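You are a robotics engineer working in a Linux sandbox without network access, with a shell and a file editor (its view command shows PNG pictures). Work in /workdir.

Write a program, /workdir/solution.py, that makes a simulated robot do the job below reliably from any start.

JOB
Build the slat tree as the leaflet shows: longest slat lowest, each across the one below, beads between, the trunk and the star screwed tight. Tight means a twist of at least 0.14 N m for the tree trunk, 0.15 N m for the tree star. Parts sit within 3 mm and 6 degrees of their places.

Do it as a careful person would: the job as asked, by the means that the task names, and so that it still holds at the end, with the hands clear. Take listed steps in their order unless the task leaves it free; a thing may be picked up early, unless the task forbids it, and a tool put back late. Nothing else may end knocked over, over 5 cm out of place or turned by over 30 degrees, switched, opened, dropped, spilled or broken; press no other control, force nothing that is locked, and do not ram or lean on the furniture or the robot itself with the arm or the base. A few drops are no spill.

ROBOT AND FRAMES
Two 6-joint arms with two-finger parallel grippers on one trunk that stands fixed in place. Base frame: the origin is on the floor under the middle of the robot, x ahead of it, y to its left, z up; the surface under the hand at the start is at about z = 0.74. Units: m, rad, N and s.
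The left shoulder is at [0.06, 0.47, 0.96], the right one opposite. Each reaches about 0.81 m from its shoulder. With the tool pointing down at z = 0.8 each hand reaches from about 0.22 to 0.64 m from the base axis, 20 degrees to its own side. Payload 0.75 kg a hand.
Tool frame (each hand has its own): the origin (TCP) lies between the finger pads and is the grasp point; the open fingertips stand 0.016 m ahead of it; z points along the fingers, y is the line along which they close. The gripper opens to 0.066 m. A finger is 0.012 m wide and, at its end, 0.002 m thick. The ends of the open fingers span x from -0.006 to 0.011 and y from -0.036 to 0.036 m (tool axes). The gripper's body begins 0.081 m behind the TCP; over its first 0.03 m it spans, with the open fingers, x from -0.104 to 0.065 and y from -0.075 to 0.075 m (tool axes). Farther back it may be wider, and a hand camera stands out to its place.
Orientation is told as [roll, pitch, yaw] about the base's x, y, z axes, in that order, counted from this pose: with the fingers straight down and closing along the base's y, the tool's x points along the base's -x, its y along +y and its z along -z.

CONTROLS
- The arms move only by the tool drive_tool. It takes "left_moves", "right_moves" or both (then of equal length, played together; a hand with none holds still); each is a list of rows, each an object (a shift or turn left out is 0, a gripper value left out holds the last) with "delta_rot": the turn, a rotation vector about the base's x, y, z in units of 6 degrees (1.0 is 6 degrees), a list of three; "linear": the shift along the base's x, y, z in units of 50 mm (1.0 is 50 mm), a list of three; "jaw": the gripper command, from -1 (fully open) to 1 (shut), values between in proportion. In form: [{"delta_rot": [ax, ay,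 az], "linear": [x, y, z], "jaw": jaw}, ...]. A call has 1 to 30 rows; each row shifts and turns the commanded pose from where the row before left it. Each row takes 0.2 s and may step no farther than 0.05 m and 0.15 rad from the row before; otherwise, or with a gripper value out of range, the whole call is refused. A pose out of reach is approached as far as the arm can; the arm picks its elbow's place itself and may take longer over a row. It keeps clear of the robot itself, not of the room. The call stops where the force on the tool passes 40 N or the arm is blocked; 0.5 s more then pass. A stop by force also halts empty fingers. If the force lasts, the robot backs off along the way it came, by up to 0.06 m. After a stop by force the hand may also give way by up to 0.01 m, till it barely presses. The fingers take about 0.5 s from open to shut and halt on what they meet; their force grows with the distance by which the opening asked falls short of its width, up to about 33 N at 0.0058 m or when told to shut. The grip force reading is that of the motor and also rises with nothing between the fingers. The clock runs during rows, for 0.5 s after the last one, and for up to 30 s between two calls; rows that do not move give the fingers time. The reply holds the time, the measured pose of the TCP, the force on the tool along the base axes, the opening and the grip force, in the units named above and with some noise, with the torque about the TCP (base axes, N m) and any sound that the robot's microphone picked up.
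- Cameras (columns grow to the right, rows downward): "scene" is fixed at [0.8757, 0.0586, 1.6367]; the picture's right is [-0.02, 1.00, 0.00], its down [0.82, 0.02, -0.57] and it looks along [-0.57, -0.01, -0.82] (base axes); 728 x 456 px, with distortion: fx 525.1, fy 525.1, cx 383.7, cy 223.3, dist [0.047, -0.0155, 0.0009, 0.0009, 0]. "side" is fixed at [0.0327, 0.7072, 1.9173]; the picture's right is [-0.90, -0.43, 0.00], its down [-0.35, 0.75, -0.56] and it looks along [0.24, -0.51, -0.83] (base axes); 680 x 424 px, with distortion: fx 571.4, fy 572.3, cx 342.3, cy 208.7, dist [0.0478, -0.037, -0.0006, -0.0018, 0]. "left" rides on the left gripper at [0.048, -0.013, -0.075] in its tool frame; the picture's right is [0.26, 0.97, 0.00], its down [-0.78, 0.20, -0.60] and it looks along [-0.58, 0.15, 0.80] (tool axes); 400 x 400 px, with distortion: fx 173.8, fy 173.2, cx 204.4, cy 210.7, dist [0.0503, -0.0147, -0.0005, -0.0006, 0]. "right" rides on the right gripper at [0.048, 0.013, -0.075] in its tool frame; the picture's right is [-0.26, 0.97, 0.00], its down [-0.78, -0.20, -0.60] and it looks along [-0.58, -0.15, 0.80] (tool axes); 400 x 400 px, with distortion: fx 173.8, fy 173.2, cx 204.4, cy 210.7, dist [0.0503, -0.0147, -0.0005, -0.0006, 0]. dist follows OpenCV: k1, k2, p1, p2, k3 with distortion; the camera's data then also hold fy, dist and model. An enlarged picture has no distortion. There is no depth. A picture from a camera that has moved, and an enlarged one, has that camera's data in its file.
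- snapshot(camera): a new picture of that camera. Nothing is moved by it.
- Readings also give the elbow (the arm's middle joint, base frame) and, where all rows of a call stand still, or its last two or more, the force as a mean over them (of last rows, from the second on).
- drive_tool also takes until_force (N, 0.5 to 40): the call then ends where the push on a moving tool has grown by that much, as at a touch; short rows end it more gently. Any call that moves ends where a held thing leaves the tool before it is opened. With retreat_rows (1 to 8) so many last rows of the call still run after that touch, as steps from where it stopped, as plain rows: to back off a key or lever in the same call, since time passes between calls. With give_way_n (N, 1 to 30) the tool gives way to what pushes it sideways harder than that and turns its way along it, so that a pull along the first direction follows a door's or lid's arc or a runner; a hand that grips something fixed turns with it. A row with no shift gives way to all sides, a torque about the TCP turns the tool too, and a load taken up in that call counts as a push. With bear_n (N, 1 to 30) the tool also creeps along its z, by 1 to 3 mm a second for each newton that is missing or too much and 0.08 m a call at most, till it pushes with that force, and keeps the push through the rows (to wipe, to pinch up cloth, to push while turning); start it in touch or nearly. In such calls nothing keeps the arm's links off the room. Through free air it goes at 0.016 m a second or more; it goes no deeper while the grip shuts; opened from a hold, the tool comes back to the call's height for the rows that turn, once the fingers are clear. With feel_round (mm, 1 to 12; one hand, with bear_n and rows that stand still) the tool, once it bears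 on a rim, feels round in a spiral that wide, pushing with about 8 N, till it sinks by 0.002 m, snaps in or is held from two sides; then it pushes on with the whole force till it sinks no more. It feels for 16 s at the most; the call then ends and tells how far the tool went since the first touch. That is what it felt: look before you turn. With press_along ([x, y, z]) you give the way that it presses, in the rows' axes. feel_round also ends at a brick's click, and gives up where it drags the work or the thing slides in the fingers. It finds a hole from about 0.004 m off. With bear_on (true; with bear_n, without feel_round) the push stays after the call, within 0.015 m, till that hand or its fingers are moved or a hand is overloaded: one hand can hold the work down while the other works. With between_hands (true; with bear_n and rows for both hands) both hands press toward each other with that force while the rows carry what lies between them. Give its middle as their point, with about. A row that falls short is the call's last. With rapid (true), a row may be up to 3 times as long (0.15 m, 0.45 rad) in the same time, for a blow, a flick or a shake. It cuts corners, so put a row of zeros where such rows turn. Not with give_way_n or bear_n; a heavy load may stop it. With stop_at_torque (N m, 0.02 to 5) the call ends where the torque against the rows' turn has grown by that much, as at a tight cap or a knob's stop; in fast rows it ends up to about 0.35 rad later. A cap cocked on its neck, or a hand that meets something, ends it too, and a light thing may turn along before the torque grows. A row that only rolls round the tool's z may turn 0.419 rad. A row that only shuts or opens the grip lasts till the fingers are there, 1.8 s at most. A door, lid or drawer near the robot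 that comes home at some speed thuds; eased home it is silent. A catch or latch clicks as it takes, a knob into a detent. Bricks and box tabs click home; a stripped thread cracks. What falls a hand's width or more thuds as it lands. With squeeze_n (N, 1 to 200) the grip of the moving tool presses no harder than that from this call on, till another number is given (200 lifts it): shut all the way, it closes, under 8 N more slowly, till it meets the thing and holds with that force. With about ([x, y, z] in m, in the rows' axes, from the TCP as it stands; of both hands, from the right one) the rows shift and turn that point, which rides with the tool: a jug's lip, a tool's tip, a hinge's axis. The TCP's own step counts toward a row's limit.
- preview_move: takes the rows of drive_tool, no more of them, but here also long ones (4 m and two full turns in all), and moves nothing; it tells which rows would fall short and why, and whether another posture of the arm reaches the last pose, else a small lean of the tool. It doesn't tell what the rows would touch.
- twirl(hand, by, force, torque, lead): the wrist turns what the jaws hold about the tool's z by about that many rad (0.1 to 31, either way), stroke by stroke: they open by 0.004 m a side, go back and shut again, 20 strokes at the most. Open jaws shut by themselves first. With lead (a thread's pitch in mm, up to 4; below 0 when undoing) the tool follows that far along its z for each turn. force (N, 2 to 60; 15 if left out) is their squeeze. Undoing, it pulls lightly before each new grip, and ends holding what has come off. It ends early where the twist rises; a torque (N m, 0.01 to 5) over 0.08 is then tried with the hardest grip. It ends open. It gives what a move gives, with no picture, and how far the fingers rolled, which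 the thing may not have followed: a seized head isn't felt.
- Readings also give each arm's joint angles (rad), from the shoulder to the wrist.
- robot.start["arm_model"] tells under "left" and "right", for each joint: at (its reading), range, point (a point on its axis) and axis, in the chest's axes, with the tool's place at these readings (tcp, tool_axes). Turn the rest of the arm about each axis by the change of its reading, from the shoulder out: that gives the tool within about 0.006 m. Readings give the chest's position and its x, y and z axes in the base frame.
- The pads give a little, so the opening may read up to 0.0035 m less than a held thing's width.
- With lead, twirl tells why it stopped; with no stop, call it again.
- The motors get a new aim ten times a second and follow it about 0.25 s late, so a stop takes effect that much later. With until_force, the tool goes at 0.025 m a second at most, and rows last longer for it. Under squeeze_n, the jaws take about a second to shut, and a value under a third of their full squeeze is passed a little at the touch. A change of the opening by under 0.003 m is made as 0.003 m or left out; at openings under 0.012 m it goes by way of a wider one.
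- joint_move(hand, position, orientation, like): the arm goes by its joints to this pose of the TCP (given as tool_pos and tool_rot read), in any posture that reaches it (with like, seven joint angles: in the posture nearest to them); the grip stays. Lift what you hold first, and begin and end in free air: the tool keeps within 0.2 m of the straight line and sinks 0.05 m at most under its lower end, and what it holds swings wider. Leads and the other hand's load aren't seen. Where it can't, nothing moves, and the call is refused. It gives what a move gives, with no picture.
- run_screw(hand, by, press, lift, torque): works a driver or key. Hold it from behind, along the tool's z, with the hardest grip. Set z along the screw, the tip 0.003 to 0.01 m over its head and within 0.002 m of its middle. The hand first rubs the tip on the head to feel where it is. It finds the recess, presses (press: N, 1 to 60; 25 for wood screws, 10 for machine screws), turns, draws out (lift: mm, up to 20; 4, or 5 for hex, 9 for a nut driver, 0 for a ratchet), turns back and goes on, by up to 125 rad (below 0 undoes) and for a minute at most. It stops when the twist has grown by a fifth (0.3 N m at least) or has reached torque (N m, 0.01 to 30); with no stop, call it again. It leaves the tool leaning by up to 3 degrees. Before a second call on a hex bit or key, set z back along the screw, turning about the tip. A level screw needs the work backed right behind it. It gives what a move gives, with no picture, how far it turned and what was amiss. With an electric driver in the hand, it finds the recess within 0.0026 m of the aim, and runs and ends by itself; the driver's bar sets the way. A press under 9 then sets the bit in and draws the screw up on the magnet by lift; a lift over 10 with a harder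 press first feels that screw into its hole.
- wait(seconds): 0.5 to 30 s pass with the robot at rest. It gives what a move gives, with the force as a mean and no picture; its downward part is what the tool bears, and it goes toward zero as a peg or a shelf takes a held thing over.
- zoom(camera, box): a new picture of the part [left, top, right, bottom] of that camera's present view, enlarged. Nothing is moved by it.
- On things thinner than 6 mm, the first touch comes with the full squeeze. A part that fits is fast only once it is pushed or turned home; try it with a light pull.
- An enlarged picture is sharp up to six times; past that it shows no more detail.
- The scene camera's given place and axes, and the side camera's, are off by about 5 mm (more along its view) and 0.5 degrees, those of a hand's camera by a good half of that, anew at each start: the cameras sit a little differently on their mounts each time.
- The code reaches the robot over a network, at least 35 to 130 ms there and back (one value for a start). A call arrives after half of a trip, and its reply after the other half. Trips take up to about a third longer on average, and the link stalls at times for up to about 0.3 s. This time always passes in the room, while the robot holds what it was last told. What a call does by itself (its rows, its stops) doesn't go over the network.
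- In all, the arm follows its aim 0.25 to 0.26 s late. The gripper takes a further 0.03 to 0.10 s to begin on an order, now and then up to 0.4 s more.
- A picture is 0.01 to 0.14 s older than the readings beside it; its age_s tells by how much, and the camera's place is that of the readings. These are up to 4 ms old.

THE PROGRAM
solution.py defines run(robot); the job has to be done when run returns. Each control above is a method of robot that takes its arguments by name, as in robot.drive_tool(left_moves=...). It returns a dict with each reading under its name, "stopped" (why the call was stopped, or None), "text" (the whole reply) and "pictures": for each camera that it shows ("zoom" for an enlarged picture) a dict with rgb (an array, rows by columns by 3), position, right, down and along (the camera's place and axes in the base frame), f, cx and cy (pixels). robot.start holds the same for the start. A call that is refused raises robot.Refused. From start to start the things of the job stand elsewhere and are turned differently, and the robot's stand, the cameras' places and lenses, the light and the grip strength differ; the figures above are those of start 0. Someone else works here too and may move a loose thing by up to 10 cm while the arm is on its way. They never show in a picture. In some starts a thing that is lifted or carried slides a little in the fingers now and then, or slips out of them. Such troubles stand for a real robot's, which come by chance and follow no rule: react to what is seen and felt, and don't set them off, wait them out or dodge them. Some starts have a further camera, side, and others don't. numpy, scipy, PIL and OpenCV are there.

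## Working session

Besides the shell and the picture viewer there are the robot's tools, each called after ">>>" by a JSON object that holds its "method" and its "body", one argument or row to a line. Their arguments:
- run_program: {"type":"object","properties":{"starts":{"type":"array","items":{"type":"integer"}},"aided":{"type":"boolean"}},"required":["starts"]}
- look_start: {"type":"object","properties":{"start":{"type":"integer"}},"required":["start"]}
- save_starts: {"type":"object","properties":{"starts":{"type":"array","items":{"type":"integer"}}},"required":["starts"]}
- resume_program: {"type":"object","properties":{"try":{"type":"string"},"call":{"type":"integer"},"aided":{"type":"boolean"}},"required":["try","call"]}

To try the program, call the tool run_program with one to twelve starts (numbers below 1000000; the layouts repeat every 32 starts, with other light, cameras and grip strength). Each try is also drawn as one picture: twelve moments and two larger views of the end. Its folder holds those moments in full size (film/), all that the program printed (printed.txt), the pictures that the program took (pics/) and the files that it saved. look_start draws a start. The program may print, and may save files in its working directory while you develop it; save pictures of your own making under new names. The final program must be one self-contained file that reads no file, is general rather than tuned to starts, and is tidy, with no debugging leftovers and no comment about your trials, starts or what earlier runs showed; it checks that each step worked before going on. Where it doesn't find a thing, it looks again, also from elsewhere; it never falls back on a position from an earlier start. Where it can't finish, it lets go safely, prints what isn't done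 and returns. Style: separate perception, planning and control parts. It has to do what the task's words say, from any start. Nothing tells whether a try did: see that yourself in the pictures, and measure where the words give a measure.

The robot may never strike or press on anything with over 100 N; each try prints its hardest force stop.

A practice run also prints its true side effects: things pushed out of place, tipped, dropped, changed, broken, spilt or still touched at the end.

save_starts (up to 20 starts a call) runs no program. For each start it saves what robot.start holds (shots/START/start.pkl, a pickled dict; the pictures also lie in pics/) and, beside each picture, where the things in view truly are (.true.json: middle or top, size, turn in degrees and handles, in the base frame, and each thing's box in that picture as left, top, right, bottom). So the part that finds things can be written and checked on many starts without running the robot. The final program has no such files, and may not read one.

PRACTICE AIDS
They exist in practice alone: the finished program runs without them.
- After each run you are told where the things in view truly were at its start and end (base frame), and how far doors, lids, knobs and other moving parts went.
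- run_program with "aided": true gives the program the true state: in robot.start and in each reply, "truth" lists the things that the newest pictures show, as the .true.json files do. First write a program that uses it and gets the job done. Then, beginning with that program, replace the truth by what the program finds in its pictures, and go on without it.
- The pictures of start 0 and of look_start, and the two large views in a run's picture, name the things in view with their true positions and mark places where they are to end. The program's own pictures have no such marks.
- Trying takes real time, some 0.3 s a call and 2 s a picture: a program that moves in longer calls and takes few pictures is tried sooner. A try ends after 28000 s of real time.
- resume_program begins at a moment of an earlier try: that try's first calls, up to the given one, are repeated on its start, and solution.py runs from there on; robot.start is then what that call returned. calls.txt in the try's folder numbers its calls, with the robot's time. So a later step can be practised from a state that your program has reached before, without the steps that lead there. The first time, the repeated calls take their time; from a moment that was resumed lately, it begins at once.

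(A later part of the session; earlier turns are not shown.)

```bash
cd /workdir; cat src/50_control* src/54_skills*
```

```text
# ======================================================================================
# Control, 1: one arm
# ======================================================================================


class Setback(Exception):
    """Something didn't go as planned. The job looks again and repeats the step."""


def line(start, end, step):
    """Poses on the straight way between two, without the first, at most a step apart."""
    shift, rotation = end[:3, 3] - start[:3, 3], turn_vector(end[:3, :3] @ start[:3, :3].T)
    count = int(max(1, np.ceil(norm(shift) / step), np.ceil(norm(rotation) / (4 * step))))
    return [frame(start[:3, 3] + k / count * shift, turn(k / count * rotation) @ start[:3, :3]) for k in range(1, count + 1)]


def row(start, end):
    return {'linear': ((end[:3, 3] - start[:3, 3]) / (50 * MM)).tolist(),
            'delta_rot': (turn_vector(end[:3, :3] @ start[:3, :3].T) / (6 * DEG)).tolist()}


STILL = {'linear': [0.0, 0.0, 0.0]}


class Hand(HandModel):
    """Moves one arm. A joint that turns back is first led across the dead band of its friction."""

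    SAG = np.array([0, -15, -10, 0, 4, 0]) / 1000
    DRAG = np.array([2.2, 12, 9, 3.5, 5, 2]) / 1000

    def __init__(self, robot, world, name):
        super().__init__(world, name, robot.start)
        self.robot, self.sense = robot, np.zeros(6)
        self.aim = POINTING_DOWN        # the commanded axes
        self.lag = np.zeros(3)          # how far the command lies beyond what the tool presses on
        self.way_out, self.opening = [], FULL_GAP
        self.twist = 0.0

    def drive(self, rows, **options):
        """Plays rows. With a stop on torque, tells whether they ended there or twisted a part out of the fingers."""
        for first in range(0, len(rows), 30):
            part = rows[first:first + 30]
            reply = self.robot.drive_tool(**{self.name + '_moves': part}, **options)
            for hand in self.world.hands:
                hand.take_reply(reply)
            self.twist = float(reply[self.name + '_ft_torque'][2])
            for step in part:
                self.aim = turn(6 * DEG * np.array(step.get('delta_rot', (0, 0, 0)))) @ self.aim
            for hand in self.world.hands if reply['stopped'] else ():       # a stop drops both hands' commands
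                hand.sense, hand.aim, hand.lag = np.zeros(6), hand.reading[:3, :3], np.zeros(3)
            for hand in self.world.hands:
                load = hand.load()
                if load and hand.gap < 0.4 * HOLDS[load.kind][1]:
                    self.world.forget(load)
                    raise Setback(f'the {load.kind} slipped out of the {hand.name} hand')
            if reply['stopped'] and 'stop_at_torque' in options and ('torque' in reply['stopped'] or self.gap < 2 * MM):
                return True
            if reply['stopped']:
                raise Setback(f'the {self.name} hand was stopped: {reply["stopped"]}')
        return False

    def command(self, q=None):
        """The pose that has to be commanded for the joints to rest at some readings, or where they are."""
        return self.chain.pose((self.arm.read if q is None else q) + self.SAG + self.DRAG * self.sense)

    def follow(self, path):
        """Takes the joints through a list of readings."""
        rows, last, command = [], self.arm.read, self.command()
        for q in path:
            self.sense, last = np.clip(self.sense + (q - last) / 0.0005, -1, 1), q
            for pose in line(command, self.command(q), 0.036):
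                rows.append(row(command, pose))
                command = pose
        self.drive(rows + [STILL] * 2)

    def slide(self, *poses, step=10 * MM):
        ends = (self.pose(),) + poses
        self.follow([self.joints_for(pose) for a, b in zip(ends, poses) for pose in line(a, b, step)])

    def swing(self, stops):
        path = []
        for a, b in zip([self.arm.read] + stops, stops):
            count = int(np.ceil(np.abs((b - a) / [0.08, 0.08, 0.08, 0.12, 0.12, 0.12]).max())) + 2
            path += [a + (b - a) * (1 - np.cos(k / count * np.pi)) / 2 for k in range(1, count + 1)]
        self.follow(path)

    def nudge(self, shift, step=2.5 * MM):
        """A short straight shift. Only the waist is led, since the other joints keep their sense."""
        across = level(self.arm.read[0] + np.pi / 2)
        sideways, lead = shift @ across, np.zeros(3)
        if abs(sideways) < 0.3 * MM:
            shift = shift - sideways * across
        else:
            lead = (np.sign(sideways) - self.sense[0]) * self.DRAG[0] * self.distance(self.tool.place()) * across
            self.sense[0] = np.sign(sideways)
        count, before = int(np.ceil(norm(shift) / step + 1e-6)), self.arm.read
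        self.drive([row(np.eye(4), frame(shift / count + (k == 0) * lead)) for k in range(count)] + [STILL] * 2)
        moved = self.arm.read - before
        self.sense[1:] = np.where(np.abs(moved) > 0.004, np.sign(moved), self.sense)[1:]

    def miss(self, pose, point):
        """How far a point that rides with the tool is from where a pose of the tool would have it."""
        return carry(pose, point) - carry(self.pose(), point)

    def sink(self, pose, point=(0, 0, PAD)):
        """Nudges down to a pose, again where friction holds the arm short of its height."""
        for _ in range(3):
            self.nudge(self.miss(pose, point))
            if self.miss(pose, point)[2] > -1.5 * MM:
                break

    def press(self, shift):
        """Moves the command on against what the tool may touch; the soft joints make that a push."""
        before = self.tool.place()
        self.lag = self.lag + shift
        self.nudge(shift)
        self.lag = self.lag - (self.tool.place() - before)

    def bear(self, depth, slope=0.0):
        """Presses down, and by the slope forward, with the command about so far below the tool."""
        way = slope * unit(self.pose()[:3, 2] * (1, 1, 0)) - UP
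        for _ in range(3):
            if abs(depth + self.lag[2]) > 3 * MM:
                self.press(min(depth + self.lag[2], 12 * MM) * way)

    def ease(self):
        lag, self.lag = self.lag, np.zeros(3)
        if norm(lag) > 2 * MM:
            self.nudge(-lag, 5 * MM)

    def grip(self, gap):
        self.drive([{'jaw': float(np.clip(1 - 2 * gap / FULL_GAP, -1, 1))}])

    def holds(self, width):
        """Shuts the fingers and tells whether they met something of that width."""
        self.grip(0)
        return max(width - 5 * MM, 0.4 * width) < self.gap < width + 2.5 * MM

    def roll(self, angle, step=0.4, **options):
        """Turns the last joint alone; positive is clockwise as the hand sees it."""
        if norm(turn_vector(self.aim @ self.reading[:3, :3].T)) > 5 * DEG:
            self.aim = self.command()[:3, :3]
        count, before = int(np.ceil(abs(angle) / step)), self.arm.read[5]
        stopped = self.drive([{'delta_rot': (self.aim[:, 2] * angle / count / (6 * DEG)).tolist()}] * count + [STILL], **options)
        self.way_out = [pose @ frame(axes=turn_z(self.arm.read[5] - before)) for pose in self.way_out]
        return stopped

    def leave(self):
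        """Lets go of all but a load, and backs out into free air by the way noted on coming in."""
        self.ease()
        if self.way_out:
            if not self.load() and self.gap < self.opening - 3 * MM:
                self.grip(self.opening)
            way, self.way_out = self.way_out, []
            self.slide(*way)


# ======================================================================================
# Control, 2: skills, each guided and checked by the cameras
# ======================================================================================

IN_HAND = np.r_[np.array([1.0, 0.5, 1.0]) * MM, np.array([0.7, 2.0, 0.7]) * DEG]
HOLDING_DOWN = 24 * MM, -0.3
TIGHT = 0.25        # N m as read, which leaves room for the wrist's friction


class Skills:
    def __init__(self, scene, planner):
        self.scene, self.world, self.planner = scene, scene.world, planner

    def travel(self, hand, pose):
        hand.leave()
        goal = hand.joints_for(pose)
        if np.abs(goal - hand.arm.read).max() > 0.03:
            routes = (Router(self.scene, hand, goal, room).route() for room in (TRAVEL_ROOM, 12 * MM, 7 * MM))
            stops = next(filter(None, routes), None)
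            if stops is None:
                raise Setback(f'the {hand.name} hand has no free way')
            hand.swing(stops)

    def make_way(self, body, poses, point):
        """Sends the other hand out of the way of a body's poses, to where it sees the point; a loaded one only at need."""
        hand, other = body.hand, body.hand.other()
        if not other.way_out:
            hand.leave()
            rivals = np.vstack([body.balls(q) for q in [hand.arm.read] + [hand.joints_for(pose) for pose in poses]])
            if not other.load() or clearances(Body.of(other).balls(other.arm.read), rivals).min() < 30 * MM:
                self.travel(other, self.planner.standby(other, point, rivals))

    def sight(self, hand, thing, point, radius=30 * MM):
        """Makes sure that a thing is where it is thought to be, by the hand's own camera if that can see it."""
        view = self.scene.snapshot(hand.name)
        verdicts = [self.scene.measure([view], thing)[thing]]
        if radius or verdicts[0] < 1:
            verdicts.append(self.scene.measure([self.scene.close_up(hand.name, point(), radius or 50 * MM)], thing)[thing])
        for name in [hand.other().name] + self.scene.fixed:
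            if max(verdicts) < 1 and (min(verdicts) == 0 or thing.parent or len(self.world.family(thing)) > 1):
                verdicts.append(self.scene.watch([name], point(), max(radius, 0.6 * thing.length, 60 * MM), thing)[thing])
        if max(verdicts) < 1:
            thing.credit = 0
            self.scene.take_stock(view)
            raise Setback(f'the {thing.kind} is not where it was')

    def approach(self, grasp):
        """Brings the open fingers round a thing."""
        hand, thing = grasp.hand, grasp.thing
        hand.leave()
        hand.grip(grasp.opening)
        self.travel(hand, grasp.pose(grasp.hover))
        self.sight(hand, thing, lambda: carry(grasp.pose(), (0, 0, PAD)), 30 * MM * (thing.kind in ('base', 'trunk') or thing.lying()))
        hand.way_out, hand.opening = [grasp.pose(grasp.hover)], grasp.opening
        hand.slide(grasp.pose(max(grasp.hover - 15 * MM, 20 * MM)), grasp.pose(20 * MM), step=6 * MM)
        self.sight(hand, thing, lambda: carry(grasp.pose(), (0, 0, PAD)), 0)
        for rise in (10 * MM, 4 * MM, 0):
            hand.sink(grasp.pose(rise))

    def pick(self, grasp):
        hand, thing = grasp.hand, grasp.thing
        self.approach(grasp)
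        if not hand.holds(grasp.width):
            raise Setback(f'the fingers missed the {thing.kind}')
        error = hand.miss(grasp.pose(), (0, 0, PAD)) @ hand.pose()[:3, :3] * (1, 0, 1)
        self.world.reset(thing, shifted(grasp.grip, error), hand.tool, IN_HAND)
        self.world.loosen(thing, np.array([0, 0, 0, 0.4, 0, 0.25]) * grasp.roll)      # the pads may hold it by its edges
        lifts = [shifted(hand.pose(), rise * MM * UP) for rise in (45, 30, 18)]
        space = Space(self.scene, Body.of(hand))
        hand.way_out = [next((pose for pose in lifts if space.gaps(hand.joints_for(pose)).min() > 12 * MM),
                             lifts[-1 if thing.kind == 'slat' else 0])]
        hand.leave()
        self.sight(hand, thing, thing.place, max(25 * MM, thing.length / 4, HOLDS[thing.kind][3] / 2))

    def draw(self, rake):
        hand, thing = rake.hand, rake.thing
        self.approach(rake)
        for _ in range(5):
            hand.bear(9 * MM)
            hand.press(Rake.WAY / 5)
        thing.local = shifted(thing.local, Rake.WAY)
        self.world.loosen(thing, spread(8, 8))
        hand.way_out = [shifted(hand.pose(), 45 * MM * UP)]
        hand.leave()

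    def carry_over(self, hand, target, aside=np.zeros(3)):
        """Brings a load over a target. Gives the tool's pose for each height, and the depth to be had."""
        load = hand.load()
        _, yaw, depth = self.planner.lowering(hand, load, load.local, target, hand.arm.read)
        if yaw is None:
            raise Setback(f'the {load.kind} cannot be brought down as it is held')

        def goal(rise):
            return target.pose(yaw, rise) @ inverse(load.local)

        pose = shifted(goal(HOVER), goal(0)[:3, :3] @ aside * (1, 1, 0))
        if Space(self.scene, Body.of(hand)).cost([goal(HOVER), pose]) == np.inf:
            pose = goal(HOVER)
        self.make_way(Body.of(hand), [pose, goal(0), goal(-depth)], target.point())
        self.travel(hand, pose)
        self.world.loosen(load, SLID / 6)
        hand.way_out, hand.opening = [goal(HOVER)], np.clip(hand.gap + 15 * MM, HOLDS[load.kind][0], FULL_GAP)
        return goal, depth

    def set_down(self, hand, target):
        load = hand.load()
        goal, _ = self.carry_over(hand, target)
        self.scene.measure([self.scene.snapshot(hand.name)])
        hand.slide(goal(18 * MM), step=6 * MM)
        if load.kind in ('trunk', 'star'):      # these topple unless they are truly upright
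            self.scene.watch(self.scene.cameras, load.above(HOLDS[load.kind][3] / 2), 0.6 * HOLDS[load.kind][3])
            hand.slide(goal(12 * MM))
        for rise in (8 * MM, 2 * MM):
            hand.sink(goal(rise), load.local[:3, 3])
        hand.press(-(load.place()[2] - target.point()[2] + 3 * MM) * UP)
        self.world.reset(load, resting(load.place(), heading(load.pose())), None, spread(2, 3, 0.1, 0.05))
        hand.grip(hand.opening)
        hand.way_out = [shifted(hand.pose(), (HOLDS[load.kind][3] - HOLDS[load.kind][2] + HOVER) * UP)]
        hand.leave()
        self.sight(hand, load, load.place, 0)

    def line_up(self, hand, goal, target, base):
        """Comes down to just over a pin while all cameras compare it with the load's hole."""
        load, other = hand.load(), hand.other().name
        hand.slide(goal(HOVER), goal(20 * MM), step=6 * MM)
        hand.sink(goal(13 * MM), load.local[:3, 3])
        views = self.scene.close_ups([other] + self.scene.fixed, load.place(), max(0.55 * load.length, 30 * MM))
        if self.scene.measure(views + [self.scene.close_up(hand.name, target.point() + 13 * MM * UP, 30 * MM)], base)[load] < 1:
            self.sight(hand, load, load.place, 0)
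        hand.sink(goal(8 * MM), load.local[:3, 3])
        self.scene.watch([other], target.point() + 8 * MM * UP, 30 * MM)
        hand.sink(goal(4 * MM), load.local[:3, 3])
        for rise in (3.5 * MM, 3 * MM, 2 * MM):
            if norm(hand.miss(goal(0), load.local[:3, 3])[:2]) > 0.7 * MM:
                hand.nudge(hand.miss(goal(rise), load.local[:3, 3]))
        return norm(hand.miss(goal(0), load.local[:3, 3])[:2]) < 1.3 * MM

    def enter(self, hand, goal, target, base, entry):
        """Presses a load gently on its pin, and tells whether it is seen to be over it by the entry."""
        load = hand.load()
        for _ in range(12):
            if target.sunk(load) < entry + 2 * MM and hand.lag[2] > -11 * MM:
                astray = hand.miss(goal(0), load.local[:3, 3]) * (1, 1, 0) * (target.sunk(load) < entry and norm(hand.lag[:2]) < 2.5 * MM)
                hand.press(astray - max(0.5 * MM, 3.5 * MM - 1.5 * norm(astray)) * UP)
        self.world.loosen(load, SLID / 3)
        self.world.loosen(base, spread(0.5))
        verdicts = self.scene.watch([hand.name, hand.other().name], target.point(), max(0.45 * load.length, 30 * MM), base)
        if verdicts[load] < 1:
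            self.sight(hand, load, load.place, 0)
        return target.sunk(load) > entry and norm((load.place() - target.point())[:2]) < 8 * MM

    def thread(self, hand, target, pin, entry):
        """Lowers a load's hole over a pin, by the entry at least, and on as far as the hand has room."""
        load, base = hand.load(), pin.root()
        goal, depth = self.carry_over(hand, target, np.array([-15, 22 * hand.side, 0]) * MM)
        self.world.loosen(base, spread(0.5))
        self.sight(hand, pin, lambda: (target.point() + load.place()) / 2, 45 * MM)
        doubt = self.world.doubt(load, pin, target.point())
        for offset in np.array([0, 0, 0, 2.5, -2.5]) * MM:
            target.offset = offset * doubt
            if self.line_up(hand, goal, target, base) and self.enter(hand, goal, target, base, entry):
                break
            hand.ease()
        else:
            raise Setback(f'the {load.kind} does not go over its pin')
        while target.screwed and hand.lag[2] > -8 * MM and target.sunk(load) < 14 * MM:
            hand.press(-3 * MM * UP)
        while target.sunk(load) < depth - 3 * MM:
            before = target.sunk(load)
            hand.press(hand.miss(goal(-min(depth - 1 * MM, before + 20 * MM)), load.local[:3, 3]))
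            if target.sunk(load) < before + 3 * MM:
                break

    def hold_down(self, hand, base, yaw, lean):
        """Presses the base on the table so that it cannot turn."""
        self.make_way(Body(hand, PRESS_GAP), press_approach(base, yaw, lean), base.place())
        hand.leave()
        hand.grip(PRESS_GAP)
        self.travel(hand, press_approach(base, yaw, lean)[0])
        self.sight(hand, base, lambda: base.above(STUD_TOP))
        poses = press_approach(base, yaw, lean)
        hand.way_out, hand.opening = poses[1::-1], 0
        hand.slide(poses[1])
        for pose in poses[2:]:
            hand.sink(pose)
        hand.bear(*HOLDING_DOWN)
        self.world.loosen(base, spread(1))
        self.world.loosen(hand.tool, spread(1, 0.3, 1, 0.3))
        self.sight(hand, base, lambda: base.above(STUD_TOP))
        self.check_hold(hand, base)

    @staticmethod
    def check_hold(hand, base):
        tips = carry(hand.pose(), PRESSING_TIPS) - base.above(BASE_HEIGHT)
        if abs(tips[2]) > 6 * MM or not 18 * MM < norm(tips[:2]) < 42 * MM:
            raise Setback('the fingertips are not on the base')

    @staticmethod
    def spin(hand, end):
        """Turns the trunk clockwise by its rod, up to a reading of the wrist. Tells whether it resisted.

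        The thin rod then rolls out of the pads, as it would under a push.
        """
        hand.bear(0)
        start = hand.arm.read[5]
        for reading in np.linspace(start, end, 5)[1:]:
            if hand.roll(reading - hand.arm.read[5], 0.11, stop_at_torque=0.2) or hand.gap < 0.5 * ROD_RADIUS:
                return True
        return False

    @staticmethod
    def stroke(hand, star, end):
        """Presses on the star and turns it clockwise, up to a reading of the wrist. Tells whether it came tight."""
        before, tight = hand.arm.read[5], False
        for _ in range(4):
            if tight or hand.arm.read[5] > end - 0.15:
                break
            hand.bear(10 * MM)
            if hand.roll(end - hand.arm.read[5], 0.11, stop_at_torque=0.2) or hand.twist > 0.13:
                hand.other().bear(*HOLDING_DOWN)
                hand.bear(10 * MM)
                tight = any(hand.roll(0.04) or hand.twist >= TIGHT for _ in range(8))
        hand.ease()
        star.local = star.local @ frame(axes=turn_z(before - hand.arm.read[5]))
        return tight

    def regrip(self, grasp, base, period):
        """Opens, winds the wrist back and shuts on the same part again.

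        The hand doesn't follow small shifts of the part: staying put draws it back, following would walk the base away.
        """
        hand, part = grasp.hand, grasp.thing
        hand.grip(grasp.opening)
        self.world.loosen(base, spread(1.5, 3))
        self.world.loosen(part, spread(0.1, 3, 0.8, 0.3))
        self.scene.measure([self.scene.snapshot(hand.name)], base)
        if hand.arm.read[5] - period > -3:
            hand.roll(-period)
        self.sight(hand, part, part.place, 0)
        miss = part.above(carry(grasp.local, (0, 0, PAD))[2]) - carry(hand.pose(), (0, 0, PAD))
        miss[:2] *= max(0.0, 1 - 2.5 * MM / (norm(miss[:2]) + 1e-9))
        if norm(miss[:2]) > 0.7 * MM or abs(miss[2]) > 3 * MM:
            hand.nudge(miss)
        if not hand.holds(grasp.width):
            raise Setback(f'the fingers missed the {part.kind}')

    def wrench(self, hand, base, yaw, lean, sweep):
        """One stroke on the trunk's collar, taken from the side. Gives the greatest twist."""
        hand.leave()
        hand.grip(42 * MM)
        self.travel(hand, collar_pose(base, yaw, lean, 0.07))
        self.sight(hand, base, lambda: base.above(BASE_HEIGHT + 20 * MM), 40 * MM)
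        hand.way_out, hand.opening = [collar_pose(base, yaw, lean, 0.07)], 44 * MM
        hand.slide(collar_pose(base, yaw, lean, 0.022))
        hand.slide(collar_pose(base, yaw, lean), step=5 * MM)
        if not hand.holds(2 * COLLAR_RADIUS):
            raise Setback("the fingers missed the trunk's collar")
        twists = []
        for k in range(1, int(round(sweep / (6 * DEG))) + 1):
            hand.drive([{'delta_rot': [0, 0, -0.25]}] * 4 + [STILL] * 2)
            hand.way_out = [collar_pose(base, yaw - k * 6 * DEG, lean, 0.07)]
            twists.append(hand.twist)
        hand.leave()
        self.world.loosen(base, spread(2))
        return float(np.mean(twists[-3:]))
```

```bash
cd /workdir; cat src/36_scene* src/34_hand*
```

```text
# ======================================================================================
# Perception, 3: finding the kit's parts
# ======================================================================================

SHAPES = {'bead': bead_shape, 'base': base_shape, 'trunk': trunk_shape, 'star': star_shape, 'holder': holder_shape}
ZONE = np.array([[0.13, -0.42], [0.80, 0.42]])      # the part of the room that is searched
MOUNTING = spread(5, 0.5, 8, 0.5)                   # of a fixed camera
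ON_TABLE = spread(3, 5, 0.1, 0.05)
IN_POCKET = spread(1.5, 15, 0.3, 0.7)
ON_PIN = spread(0.3, 10, 1.5, 0.7)
ASTRAY = spread(3, 12, 1, 1)
SLID = np.r_[np.array([3, 0.3, 3]) * MM, np.array([0.5, 8.0, 0.5]) * DEG]       # between the pads, in tool axes
WRENCHED = np.r_[np.array([9, 1, 9]) * MM, np.array([4, 24, 3]) * DEG]
# A part that lies on its side, its underside facing along x.
ON_SIDE = {'bead': frame((BEAD_HEIGHT / 2, 0, BEAD_RADIUS), turn_y(-90 * DEG)),
           'trunk': frame((93 * MM, 0, 15 * MM), turn_y(-94 * DEG)),
           'star': frame((33 * MM, 0, 11 * MM), turn_y(-95 * DEG) @ turn_z(90 * DEG))}


class Blob:
    """A patch of one colour, laid on a level: its middle, length, width and direction."""

    def __init__(self, view, contour, z):
        pixels = contour[:, 0].astype(float)
        middle, sides, angle = cv2.minAreaRect(view.on_level(pixels, z)[:, :2].astype(np.float32) / MM)
        self.middle = np.array(middle) * MM
        ray = np.r_[self.middle, z] - view.camera.place()
        self.pixel = norm(ray) / view.lens.focal[0]
        self.length, self.width = max(sides) * MM + self.pixel, min(sides) * MM + self.pixel
        self.yaw = angle * DEG + (np.pi / 2 if sides[1] > sides[0] else 0)
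        self.smear = ray[:2] / max(-ray[2], 0.01)     # how far a unit of height is thrown along the level
        self.whole = view.lens.shows(pixels, 2).all()

    def smear_along(self, yaw):
        return abs(self.smear @ [np.cos(yaw), np.sin(yaw)])


def blobs(view, mask, z):
    contours = cv2.findContours(mask.astype(np.uint8), cv2.RETR_EXTERNAL, cv2.CHAIN_APPROX_SIMPLE)[0]
    found = [Blob(view, contour, z) for contour in contours if len(contour) >= 3]
    return [blob for blob in found if blob.whole and norm(blob.smear) < 2
            and (blob.middle > ZONE[0]).all() and (blob.middle < ZONE[1]).all()]


def resting(place, yaw=0.0, rise=0.0):
    return frame((place[0], place[1], TABLE_Z + rise), turn_z(yaw))


def slat_guesses(view, free):
    for blob in blobs(view, (view.maps['green'] > 0.45) & free, TABLE_Z + SLAT_HEIGHT / 2):
        length = blob.length - 0.7 * SLAT_HEIGHT * blob.smear_along(blob.yaw)
        width = blob.width - SLAT_HEIGHT * blob.smear_along(blob.yaw + np.pi / 2)
        if abs(width - SLAT_WIDTH) < 9 * MM:
            yield [(resting(blob.middle, blob.yaw), ON_TABLE, size) for size in SLAT_LENGTHS
                   if abs(size - 4 * MM - length) < 8 * MM + 0.06 * size]


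def bead_guesses(view, free):
    for blob in blobs(view, (view.maps['red'] > 0.5) & free, TABLE_Z + BEAD_HEIGHT / 2):
        if 12 * MM < blob.width < 27 * MM and 16 * MM < blob.length < (27 + 18 * norm(blob.smear)) * MM:
            yield [(resting(blob.middle), ON_TABLE, 0)] + [
                (resting(blob.middle - 3 * MM * blob.smear, yaw) @ ON_SIDE['bead'], spread(3, 15, 0.1), 0) for yaw in np.arange(6) * 30 * DEG]


def base_guesses(view, free):
    """The stone has no colour of its own, so each brass speck is tried as its stud."""
    red, green, blue = np.moveaxis(np.log(view.smooth + 6), -1, 0)
    brass = np.where(red > green - 0.02, np.minimum(green - blue, 3 * (2 * green - red - blue) + 0.2), 0)
    for blob in blobs(view, (brass > 0.2) & free, TABLE_Z + (BASE_HEIGHT + STUD_TOP) / 2):
        if 3 * MM < blob.width < 13 * MM and blob.length < (14 + 15 * norm(blob.smear)) * MM:
            around = np.r_[blob.middle, TABLE_Z + BASE_HEIGHT] + rings([(35 * MM, 0)], 16)
            if view.paint('stone', view.pixels(around)).mean() > 0.5:
                yield [(resting(blob.middle), ON_TABLE, 0)]


def holder_guesses(view, free):
    """The trunk and the star cut the board's picture, so it is sought as a rectangle, not as a patch."""
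    step = 4 * MM
    grid = np.stack(np.meshgrid(*[np.arange(*ends, step) for ends in ZONE.T], indexing='ij'), -1)
    pixels = view.pixels(np.dstack([grid, np.full(grid.shape[:2], TABLE_Z + 10 * MM)]))
    wood = view.paint('wood', pixels) * view.lens.shows(pixels) * sample(free.astype(np.float32), pixels)
    offsets, yaws = np.stack(np.meshgrid(*[np.arange(-26, 27) * step] * 2, indexing='ij'), -1), np.arange(0, np.pi, 6 * DEG)
    scores = []
    for yaw in yaws:
        outside = (np.abs(offsets @ turn_z(yaw)[:2, :2]) - [75 * MM, 30 * MM]).max(-1)
        core, ring = outside < 0, (outside > 8 * MM) & (outside < 22 * MM)
        scores.append(cv2.filter2D(wood, -1, (core / core.sum() - 2 * ring / ring.sum()).astype(np.float32)))
    k, i, j = np.unravel_index(np.argmax(scores), np.shape(scores))
    if scores[k][i, j] > 0.25:
        yield [(resting(grid[i, j], yaws[k]), spread(5, 5, 0.1, 0.05), 0)]


def best_by_colour(view, pieces, pose, reach, span):
    """Shifts a pose within a reach and turns it within a span, till its solids lie best on their colours."""
    steps = np.arange(-reach, reach + 1 * MM, 4 * MM)
    places = pose[:3, 3] + np.stack(np.meshgrid(steps, steps, [0]), -1).reshape(-1, 3)
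    yaws = np.arange(0, span, 5 * DEG)
    scores = np.zeros((len(yaws), len(places)))
    blur = 2.5 * MM * view.lens.focal[0] / norm(pose[:3, 3] - view.camera.place())
    for solid, solid_pose in pieces:
        corners = solid.coarse[np.linspace(0, len(solid.coarse) - 1, 8).astype(int)]
        points = carry(solid_pose, solid.middle + 0.7 * (corners - solid.middle)) - pose[:3, 3]
        paint = cv2.GaussianBlur(view.maps[solid.paint], (0, 0), blur)
        for k, yaw in enumerate(yaws):
            scores[k] += sample(paint, view.pixels(places[:, None] + points @ turn_z(yaw).T)).sum(1)
    k, i = np.unravel_index(scores.argmax(), scores.shape)
    return frame(places[i], turn_z(yaws[k]) @ pose[:3, :3])


def stray_guesses(view, free, kind):
    """The star or the trunk out of its pocket, standing or lying where there is yellow."""
    solids = [piece for piece in SHAPES[kind]() if isinstance(piece, Solid)]
    for attitude, height in ((np.eye(4), solids[-1].middle[2]), (ON_SIDE[kind], 7 * MM)):
        for blob in blobs(view, (view.maps['yellow'] > 0.4) & free, TABLE_Z + height):
            if (18 * MM < blob.width < 65 * MM and 35 * MM < blob.length < 0.12) if kind == 'star' else blob.length > 8 * blob.width > 0.02:
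                middle = resting(blob.middle)
                best = best_by_colour(view, [(solid, middle @ attitude) for solid in solids], middle, 36 * MM, 2 * np.pi)
                yield [(best @ attitude, ASTRAY, 0)]


class Scene:
    """What is known of the room, and the means to learn more from the cameras."""

    def __init__(self, robot, world):
        self.robot, self.world, self.footprints, self.clutter = robot, world, {}, np.zeros((0, 4))
        self.cameras = {hand.name: hand.camera for hand in world.hands}
        self.fixed = [name for name in robot.start['pictures'] if name not in self.cameras]
        for name in self.fixed:
            picture = robot.start['pictures'][name]
            deviations = spread(0.5, 0.1, 8, 0.05) if name == 'scene' else 1.5 * MOUNTING
            self.cameras[name] = world.enter(Camera(name, world.allot(deviations), given_pose(picture), None, picture))

    def release(self):
        """From afar a camera's errors can't be told from the parts' looks, so the scene camera is first taken as given."""
        self.world.shake(self.cameras['scene'], MOUNTING)
        for camera in (self.cameras[name] for name in self.fixed if name != 'scene'):
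            self.world.loosen(camera, 1.5 * MOUNTING)
        for thing in self.world.things:
            self.world.loosen(thing, spread(0.5, 0.3))

    def marks(self):
        """Points of the table on which parts have lain; with too few, also a patch under the hands."""
        marks = list(self.footprints.values())
        return np.vstack(marks if len(marks) > 3 else marks + [[(0.35, -0.2), (0.35, 0.2), (0.42, 0)]])

    def all(self, kind):
        return [thing for thing in self.world.things if thing.kind == kind]

    def loose(self, kind, length=0.0):
        """The things of a kind that lie about, the best confirmed first."""
        return sorted((thing for thing in self.all(kind) if thing.length == length and thing.parent is None),
                      key=lambda thing: -thing.credit)

    def snapshot(self, name):
        return View(self.cameras[name], self.robot.snapshot(camera=name)['pictures'][name])

    def close_up(self, name, point, radius):
        """An enlarged view of a ball, or None where that camera doesn't face it."""
        camera = self.cameras[name]
        seen = carry(inverse(camera.pose()), point)
        middle = camera.lens.pixels(seen)
        if seen[2] < 0.03 or not camera.lens.shows(middle, 8):
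            return None
        half = max(radius * camera.lens.focal[0] * norm(seen) / seen[2] ** 2, camera.lens.size.max() / 16)
        box = np.clip([middle - half, middle + half], 0, camera.lens.size).ravel()
        return View(camera, self.robot.zoom(camera=name, box=box.tolist())['pictures']['zoom'])

    def study(self, view):
        """Fits what is known to a view and tells how well each thing showed. If most are amiss, it may be the camera."""
        def count(sightings):
            known = [sighting for thing, sighting in sightings.items() if thing.parent is None and len(thing.witnesses) > 1]
            return sum(sighting.seen for sighting in known), sum(sighting.missing for sighting in known)

        for thing in self.world.things:
            self.world.loosen(thing, spread(0.05, 0.03))
        before = self.world.state()
        sightings = self.world.update(view, self.world.things)
        seen, missing = count(sightings)
        if missing > max(seen, 2):
            after, carrier = self.world.state(), view.camera.parent
            self.world.restore(before)
            columns = carrier.parent.columns if carrier else view.camera.columns
            self.world.covariance[columns, columns] += (ArmNode.SPREAD / 2 if carrier else MOUNTING) ** 2
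            again = self.world.update(view, self.world.things)
            if count(again)[0] > max(seen + 1, 2 * count(again)[1]):
                return again
            self.world.restore(after)
        return sightings

    def refit(self, views, sightings, thing, slack):
        """Gives slack to a thing that is amiss in a view, and keeps the outcome if the views together gain by it."""
        family, state = self.world.family(thing), self.world.state()
        before = {view: [sightings[view][member] for member in family] for view in views}
        amiss = [view for view in views if sightings[view][thing].amiss or verdict(before[view]) < 0]
        if amiss:
            self.world.loosen(thing, slack)
            after = {view: self.world.update(view, family) for view in amiss + [view for view in views if view not in amiss]}
            gain = sum(after[view][member].merit - sightings[view][member].merit for view in views for member in family)
            if gain > 11 and any(convincing(before[view], after[view].values()) for view in amiss):
                for view in views:
                    sightings[view].update(after[view])
            else:
                self.world.restore(state)

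    def measure(self, views, *wanted):
        """Studies views of one moment. Gives a verdict on each thing with what rides on it; one that bears it out will do.

        A camera's own hand's load, and wanted things with all that they are joined to, get slack if they are amiss.
        """
        views, roots = [view for view in views if view], [thing.root() for thing in wanted]
        sightings = {view: self.study(view) for view in views}
        for thing in self.world.things:
            if thing.root() in roots or (thing.held() and any(thing.parent is view.camera.parent for view in views)):
                for slack in [SLID / 3, SLID, WRENCHED] if thing.held() else [ON_PIN] if thing.mounted() else [spread(5, 5)]:
                    self.refit(views, sightings, thing, slack)
        verdicts = {thing: [0] + [verdict(sightings[view][member] for member in self.world.family(thing)) for view in views]
                    for thing in self.world.things}
        return {thing: max(values) or min(values) for thing, values in verdicts.items()}

    def close_ups(self, names, point, radius):
        """Enlarged views from the cameras whose way to a point isn't barred by an arm."""
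        around = point + rings([(radius / 3, -radius / 3), (radius / 3, radius / 3)], 4)
        return [self.close_up(name, point, radius) for name in names if self.world.behind_arms(self.cameras[name], around).mean() <= 0.5]

    def watch(self, names, point, radius, *wanted):
        return self.measure(self.close_ups(names, point, radius), *wanted)

    def relocate(self, view, thing, reach):
        """Seeks a thing, with all that rides on it, at any heading within some reach. Tells whether it is there."""
        family, state = self.world.family(thing), self.world.state()
        pieces = [(solid, member.pose()) for member in family for solid in member.solids if solid.paint != 'stone']
        self.world.reset(thing, best_by_colour(view, pieces, thing.local, reach, np.pi), None, ON_TABLE)
        found = verdict(self.world.update(view, family).values()) > 0
        if not found:
            self.world.restore(state)
        return found

    def take_stock(self, view):
        """Drops loose things that a view doesn't bear out, and adds those that it shows anew."""
        sightings = self.study(view)
        for thing, sighting in sightings.items():
            if sighting.seen:
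                thing.credit = min(thing.credit + 1, 3)
                thing.witnesses.add(view.camera)
                if len(thing.witnesses) > 1 and thing.parent is None:
                    self.footprints[thing] = thing.balls()[:, :2]
            elif sighting.missing:
                gone = sighting.share < 0.25 and view.camera in thing.witnesses
                thing.credit -= 2 if gone or len(thing.witnesses) < 2 else 0.5
            if thing.credit <= 0 and thing.parent is None and len(self.world.family(thing)) == 1:
                self.world.forget(thing)
        free = self.unexplained(view, [thing for thing, sighting in sightings.items() if not sighting.missing])
        for kind, guesses in (('holder', holder_guesses), ('base', base_guesses), ('slat', slat_guesses), ('bead', bead_guesses)):
            if kind in ('slat', 'bead') or not any(thing.credit > 1 for thing in self.all(kind)):
                for options in guesses(view, free):
                    self.adopt(view, kind, options, least=0.55 if kind == 'holder' else 0.7)
        for holder in self.loose('holder')[:1]:
            for kind, seat in (('star', STAR_SEAT), ('trunk', TRUNK_SEAT)):
                pockets = [(holder.pose() @ frame((side * POCKET_OFFSET, 0, seat)), IN_POCKET, 0) for side in (-1, 1)]
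                if not self.all(kind) and not self.adopt(view, kind, pockets, least=0.55) and holder.credit > 2:
                    any(self.adopt(view, kind, options) for options in stray_guesses(view, free, kind))

    def note_clutter(self, view):
        """Keeps, as balls on the table, whatever has a colour and is no part of the kit."""
        grid = np.stack(np.meshgrid(*[np.arange(*ends, 8 * MM) for ends in ZONE.T], [TABLE_Z + 8 * MM]), -1).reshape(-1, 3)
        pixels = view.pixels(grid)
        colours = sample(view.smooth, pixels)
        strange = sample(self.unexplained(view, self.world.things).astype(np.float32), pixels) > 0.9
        strange &= view.lens.shows(pixels) & (np.ptp(colours, axis=1) > 0.3 * colours.max(1) + 8)
        self.clutter = np.c_[grid[strange], np.full(strange.sum(), 8 * MM)]

    @staticmethod
    def unexplained(view, things):
        mask = np.ones(view.rgb.shape[:2], np.uint8)
        for thing in things:
            for solid in thing.solids:
                seen = carry(inverse(view.camera.pose()) @ thing.pose(), solid.coarse)
                if seen[:, 2].min() > 0.02:
                    cv2.fillConvexPoly(mask, cv2.convexHull(view.lens.pixels(seen).round().astype(np.int32)), 0)
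        return cv2.erode(mask, np.ones((5, 5), np.uint8)) > 0

    def add(self, view, kind, parent, pose, deviations, length):
        shape = slat_shape(length) if kind == 'slat' else SHAPES[kind]()
        thing = self.world.enter(Thing(kind, shape, self.world.allot(np.zeros(6)), pose, parent, length))
        if parent is None:
            self.world.sight(thing, view.camera)
        self.world.loosen(thing, deviations)
        return thing

    def adopt(self, view, kind, options, parent=None, least=0.7):
        """Tries guesses at one thing, each a pose, its spread and a length. Keeps and gives the best, if any fits."""
        best = None
        for pose, deviations, length in options:
            thing = self.add(view, kind, parent, pose, deviations, length)
            sighting, thing.local = self.world.trial(view, thing)
            share = sighting.share - 0.08 * thing.lying()
            if sighting.points >= 12 and share > least and (kind != 'slat' or thing.mounted() or sighting.ends == 2):
                best, least = (thing.local, deviations, length), share
            self.world.forget(thing)
            if least > 0.92:
                break
        if best is None:
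            return None
        thing = self.add(view, kind, parent, *best)
        thing.witnesses.add(view.camera)
        self.world.update(view, [thing])
        return thing

class HandModel:
    """What is known of one hand: the arm's errors, the tool, its camera and its fingers."""

    PLAY = spread(0.5, 0.15, 0.5, 0.15)     # what the arm's model leaves unexplained

    def __init__(self, world, name, start):
        chest = frame(start['chest position'], np.array(start['chest axes'], float).T)
        model = start['arm_model'][name]
        self.world, self.name, self.gap = world, name, FULL_GAP
        self.side = 1 if name == 'left' else -1
        self.chain = Chain(model, chest)
        self.arm = world.enter(ArmNode(world.allot(ArmNode.SPREAD), self.chain))
        self.tool = world.enter(Node(world.allot(self.PLAY), np.eye(4), self.arm))
        self.fingers = [Thing('finger', finger_shape(side), None, np.eye(4), self.tool) for side in (-1, 1)]
        self.reading = None
        self.take_reply(start)
        picture = start['pictures'][name]
        mount = inverse(self.reading) @ given_pose(picture)
        self.camera = world.enter(Camera(name, world.allot(spread(2.5, 0.4, 3.5, 0.4)), mount, self.tool, picture))

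    def take_reply(self, reply):
        axes = Rotation.from_euler('xyz', reply[self.name + '_tool_rot']).as_matrix() @ POINTING_DOWN
        reading = frame(reply[self.name + '_tool_pos'], axes)
        if self.reading is not None:
            self.fade_play(inverse(self.reading) @ reading)
        self.reading, self.arm.read, self.gap = reading, self.chain.joints(reading), reply[self.name + '_finger_gap']
        for side, finger in zip((-1, 1), self.fingers):
            finger.local = frame((0, side * self.gap / 2, 0))

    def fade_play(self, step):
        """The farther the tool has gone, the less is left of what was learnt about its play."""
        way = max(0.0, norm(step[:3, 3]) + 0.15 * norm(turn_vector(step[:3, :3])) - 0.7 * MM)
        kept, columns, play = np.exp(-way / 0.12), self.tool.columns, self.tool.local
        self.tool.local = frame(kept * play[:3, 3], turn(kept * turn_vector(play[:3, :3])))
        self.world.covariance[columns] *= kept
        self.world.covariance[:, columns] *= kept
        self.world.loosen(self.tool, self.PLAY * np.sqrt(1 - kept ** 2))

    def body_balls(self, q):
        """Balls (x, y, z, radius) that fill the arm and the hand without its fingers."""
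        elbow, wrist, _, _ = self.chain.links(q)
        share = np.linspace(0, 1, 7)[:, None]
        links = np.vstack([self.chain.shoulder + share * (elbow - self.chain.shoulder), elbow + share * (wrist - elbow)])
        return np.vstack([np.c_[links, np.full(len(links), 45 * MM)], carry_balls(self.arm.true_pose(q), PALM_BALLS)])

    def pose(self):
        return self.tool.pose()

    def joints_for(self, pose):
        return self.arm.joints_for(pose @ inverse(self.tool.local))

    def azimuth(self, point):
        return float(np.arctan2(point[1] - self.chain.shoulder[1], point[0] - self.chain.shoulder[0]))

    def distance(self, point):
        return norm((point - self.chain.shoulder)[:2])

    def load(self):
        return next((thing for thing in self.world.things if thing.parent is self.tool), None)

    def other(self):
        return next(hand for hand in self.world.hands if hand is not self)
```

```bash
cd /workdir; cat runs/027_start66/printed.txt | head -30; grep -n "Setback\|To \|stopped" runs/027_start66/trace.txt | head -40; cat dev/y1.py
```

```text
To thread bead 1: the bead is not where it was
To thread slat 3: the left hand was stopped: stopped in row 6 (left hand): the force on the tool passed its limit at 40 N (the readings are from after the stop); the commanded pose is now the measured one
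To thread slat 3: the slat was out of reach
To thread slat 3: the left hand was stopped: stopped in row 3 (left hand): the force on the tool passed its limit at 40 N (the readings are from after the stop); the commanded pose is now the measured one
To thread slat 3: the slat was out of reach
To thread slat 3: the slat was out of reach
To thread slat 3: the left hand was stopped: stopped in row 6 (left hand): the force on the tool passed its limit at 40 N (the readings are from after the stop); the commanded pose is now the measured one
To thread slat 3: the slat was out of reach
Not done: thread slat 3; set slat 3 across; thread bead 3; thread slat 4; set slat 4 across; thread bead 4; thread slat 5; set slat 5 across; thread bead 5; thread slat 6; set slat 6 across; check the slats; put the star on; screw the star tight; check the tree
calls 582 sim 963 real 976 cpu 102
318: 432   722    !! stopped in row 6 (left hand): the force on the tool passed its limit at 40 N (the readings are from after the stop); the commanded pose is now the measured one []
319: 432   722    SETBACK the left hand was stopped: stopped in row 6 (left hand): the force on the tool passed its limit at 40 N (the readings are from after the stop); the commanded pose is now the measured one
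370: 495   836    !! stopped in row 3 (left hand): the force on the tool passed its limit at 40 N (the readings are from after the stop); the commanded pose is now the measured one []
371: 495   836    SETBACK the left hand was stopped: stopped in row 3 (left hand): the force on the tool passed its limit at 40 N (the readings are from after the stop); the commanded pose is now the measured one
436: 568   953    !! stopped in row 6 (left hand): the force on the tool passed its limit at 40 N (the readings are from after the stop); the commanded pose is now the measured one []
437: 568   953    SETBACK the left hand was stopped: stopped in row 6 (left hand): the force on the tool passed its limit at 40 N (the readings are from after the stop); the commanded pose is now the measured one

# ---- dev wrapper: logging only ----
import pickle,time,traceback,os
np.set_printoptions(precision=1,suppress=True,linewidth=200)
LOG=[];REPLAY=None;STOP=None;RESUME=None;HOOK=None
import glob,io,sys
if os.path.exists('/workdir/dev/opt.py'): exec(open('/workdir/dev/opt.py').read())
def folder(n):
    a,_,b=str(n).partition('.');return glob.glob('/workdir/runs/%03d_start%s'%(int(a),b or '*'))[0]
class Halt(BaseException): pass
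class Spy:
    def __init__(s,r):
        s.r=r;s.start=r.start;s.Refused=r.Refused;s.tag='';s.n=0;s.old=[];s.clock=0;s.depth=0;s.out=open('trace.txt','w');s.truth=None;s.skip=None
        if REPLAY:
            d=folder(REPLAY[0]);s.start=pickle.load(open(d+'/start.pkl','rb'))
            s.old=[e for f in sorted(glob.glob(d+'/log_*.pkl')) for e in pickle.load(open(f,'rb'))];s.old=([None]*(s.old[0]['n']-1)+s.old)[:REPLAY[1]]
    def say(s,*a): print('%4d %5.0f %s'%(s.n,s.clock,' '*s.depth),*a,file=s.out,flush=True)
    def __getattr__(s,n):
        def f(**k):
            if s.n<len(s.old):
                e=s.old[s.n];assert (e['kind']=='pic')==(n in('snapshot','zoom')),(s.n,n)
                r=e['r'] if e['kind']=='move' else dict(pictures={'zoom' if n=='zoom' else k['camera']:e['pic']},truth=e['truth'])
                if s.n==len(s.old)-1: s.say('-- live from here')
            else: r=getattr(s.r,n)(**k)
            s.n+=1;s.clock=r.get('clock',s.clock)
            if n in('snapshot','zoom'): LOG.append(dict(kind='pic',tag=s.tag,cam=k['camera'],pic=list(r['pictures'].values())[0],truth=r.get('truth'),n=s.n));s.truth=r.get('truth')
            else:
                LOG.append(dict(kind='move',tag=s.tag,call=n,args=k,r={a:b for a,b in r.items() if a!='pictures'},n=s.n))
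                odd=[l for l in r['text'].split('\n') if any(w in l.lower() for w in('sound','heard','thud','click','crack','short'))]
                if r['stopped'] or odd: s.say('!!',r['stopped'],odd)
            return r
        return f
def label(x):
    if isinstance(x,Hand): return x.name
    if isinstance(x,Thing): return x.kind+('%d'%round(x.length/MM) if x.length else '')
    if isinstance(x,Grasp): return 'G(%s %s lean%.0f off%.0f c%.2f)'%(x.hand.name,label(x.thing),x.style[1]/DEG,x.style[2]/MM,x.cost)
    if isinstance(x,(float,np.floating)): return '%.3g'%x
    if isinstance(x,(int,str,bool,np.bool_)): return str(x)
    if isinstance(x,np.ndarray) and x.shape==(4,4): return str((x[:3,3]/MM).round().astype(int))
    return ''
NAMES={'tree slat':'slat','barrel bead':'bead','cast stone base':'base','tree trunk':'trunk','tree star':'star','trunk holder':'holder'}
def instrument(spy,job):
    def wrapm(cls,name,after=None):
        g=getattr(cls,name)
        def f(self,*a,**k):
            spy.say(name,*[l for l in map(label,a) if l]);spy.depth+=1;old=spy.tag;spy.tag=name
            try:
                r=g(self,*a,**k)
                if after: spy.say('=',after(self,a,r))
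                return r
            except Setback as e:
                if not hasattr(e,'said'): e.said=1;spy.say('SETBACK',e)
                raise
            finally: spy.depth-=1;spy.tag=old
        setattr(cls,name,f)
    inv=lambda s,a,r:' '.join('%s(%d,%d)'%(label(t),t.credit,len(t.witnesses)) for t in s.world.things)
    for n in 'survey look_again'.split(): wrapm(Job,n,inv)
    for n in 'recover inspect_top check_slats locate_tree place_base set_trunk screw_trunk add_layer square set_star screw_star check_tree clear_hands put_aside'.split():
        if hasattr(Job,n): wrapm(Job,n)
    def wrapq(cls,name,after):
        g=getattr(cls,name)
        def f(self,*a,**k):
            r=g(self,*a,**k);spy.say(name,after(self,a,r));return r
        setattr(cls,name,f)
    wrapm(Skills,'pick',lambda s,a,r:('gap %.1f'%(a[0].hand.gap/MM),'in hand',str((a[0].thing.local[:3,3]-a[0].grip[:3,3])/MM),str(turn_vector(a[0].thing.local[:3,:3]@a[0].grip[:3,:3].T)/DEG)))
    for n in 'set_down thread hold_down regrip draw'.split(): wrapm(Skills,n)
    wrapm(Skills,'wrench',lambda s,a,r:r)
    wrapq(Skills,'line_up',lambda s,a,r:(r,str(a[0].miss(a[1](0),a[0].load().local[:3,3])/MM)))
    def wraps(name,after):
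        g=getattr(Skills,name)
        def f(*a):
            r=g(*a);spy.say(name,after(a,r));return r
        setattr(Skills,name,staticmethod(f))
    wraps('stroke',lambda a,r:(r,a[0].twist,'q6 %.2f'%a[0].arm.read[5],'z %.1f'%(a[1].local[2,3]/MM)))
    wraps('spin',lambda a,r:(r,a[0].twist,'gap %.1f'%(a[0].gap/MM),'z %.1f'%(job.trunk.local[2,3]/MM)))
    wrapq(Hand,'press',lambda s,a,r:'%s %s lag %s z %.1f'%(s.name,a[0]/MM,s.lag/MM,(s.load() or s.tool).place()[2]/MM))
    wrapq(Hand,'roll',lambda s,a,r:'%.2f %s %s q6 %.2f'%(a[0],r,s.twist,s.arm.read[5]))
    wrapq(Scene,'relocate',lambda s,a,r:r)
    wrapq(Skills,'enter',lambda s,a,r:(r,str((a[0].load().place()-a[2].point())/MM)))
    wrapq(Job,'measure_slats',lambda s,a,r:str(np.array([s.askew(k) for k in range(2,len(s.stack),2)])/DEG))
    wrapq(Hand,'holds',lambda s,a,r:(r,s.gap))
    def record(view,sightings):
        W=job.world;e=view.entry
        if e and e['kind']=='pic':
            e.update(campose=view.camera.pose(),white=view.camera.white,things=[(t.kind,t.length,t.pose()) for t in W.things],tools=[(h.pose(),h.gap) for h in W.hands])
    v0=View.__init__
    def vinit(self,*a): v0(self,*a);self.entry=LOG[-1] if LOG else None
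    View.__init__=vinit
    g0=Scene.study
    def study(self,view):
        t0=time.process_time();b=view.camera.pose();S=g0(self,view);d=inverse(b)@view.camera.pose();record(view,S)
        spy.say('. %s%s %.1fmm %.1fdeg'%(view.camera.name[:2],'z' if view.lens.distortion is None else '',norm(d[:3,3])/MM,norm(turn_vector(d[:3,:3]))/DEG),' '.join('%s%d%s'%(t.kind[:2].upper() if q.missing else t.kind[:2],min(9,q.share*10),'' if q.missing else '!' if q.amiss else '' if q.seen else '?') for t,q in S.items() if q.points>=8),'%.1fs'%(time.process_time()-t0))
        return S
    Scene.study=study
    for n in('measure','take_stock'):
        def mk(g):
            def f(self,view,*a):
                r=g(self,view,*a)
                for v in (view if isinstance(view,list) else [view]):
                    if v: record(v,None)
                return r
            return f
        setattr(Scene,n,mk(getattr(Scene,n)))
    p0=Job.attempt
    def attempt(self,name,step):
        if STOP and STOP in name: raise Halt()
        with open('state_%04d.pkl'%spy.n,'wb') as f: Pk(f).dump((name,job.__dict__))
        def traced():
            try: step()
            except Setback as e:
                if not hasattr(e,'said'): spy.say('SETBACK',e)
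                raise
            except Exception: spy.say('CRASH',traceback.format_exc()[-1500:]);print('CRASH');raise
        return p0(self,name,traced)
    Job.attempt=attempt
    r0=Scene.refit
    def refit(self,views,S,thing,slack):
        p=thing.pose();r0(self,views,S,thing,slack);d=inverse(p)@thing.pose()
        if norm(d[:3,3])>1e-6: spy.say('  REFIT',label(thing),'%.1fmm %.1fdeg'%(norm(d[:3,3])/MM,norm(turn_vector(d[:3,:3]))/DEG))
    Scene.refit=refit
    g1=Filter.update
    def update(self,view,things):
        S=g1(self,view,things)
        if 'refit' in(sys._getframe(1).f_code.co_name,sys._getframe(2).f_code.co_name) and any(q.points>=8 for q in S.values()): spy.say('  again',view.camera.name[:2],' '.join('%s%d%s(%d)'%(t.kind[:2].upper() if q.missing else t.kind[:2],min(9,q.share*10),'!'*(q.amiss and not q.missing),q.merit) for t,q in S.items() if q.points>=8))
        return S
    Filter.update=update
class Pk(pickle.Pickler):
    def persistent_id(s,o):
        if isinstance(o,Spy): return 'robot'
        if isinstance(o,type) and globals().get(o.__name__) is o and o.__module__==__name__: return 'c:'+o.__name__
def restore(spy,run,n):
    class Un(pickle.Unpickler):
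        def persistent_load(s,p): return spy if p=='robot' else globals()[p[2:]]
    name,d=Un(open(folder(run)+'/state_%04d.pkl'%n,'rb')).load()
    job=Job.__new__(Job);job.__dict__.update(d);spy.n=n
    return job
def run(robot):
    spy=Spy(robot);t0=time.time()
    try:
        job=restore(spy,*RESUME) if RESUME else Job(spy)
        instrument(spy,job)
        if HOOK: HOOK(job,spy)
        job.run()
    except Halt: print('halted')
    except Exception: print(traceback.format_exc()[-900:])
    finally:
        print('calls',spy.n,'sim %.0f'%spy.clock,'real %.0f'%(time.time()-t0),'cpu %.0f'%time.process_time())
        LOG[:]=[shrink(e) for e in LOG]
        pickle.dump(spy.start,open('start.pkl','wb'))
        for k in range(0,len(LOG),120): pickle.dump(LOG[k:k+120],open('log_%02d.pkl'%(k//120),'wb'))
def shrink(e): return e
```

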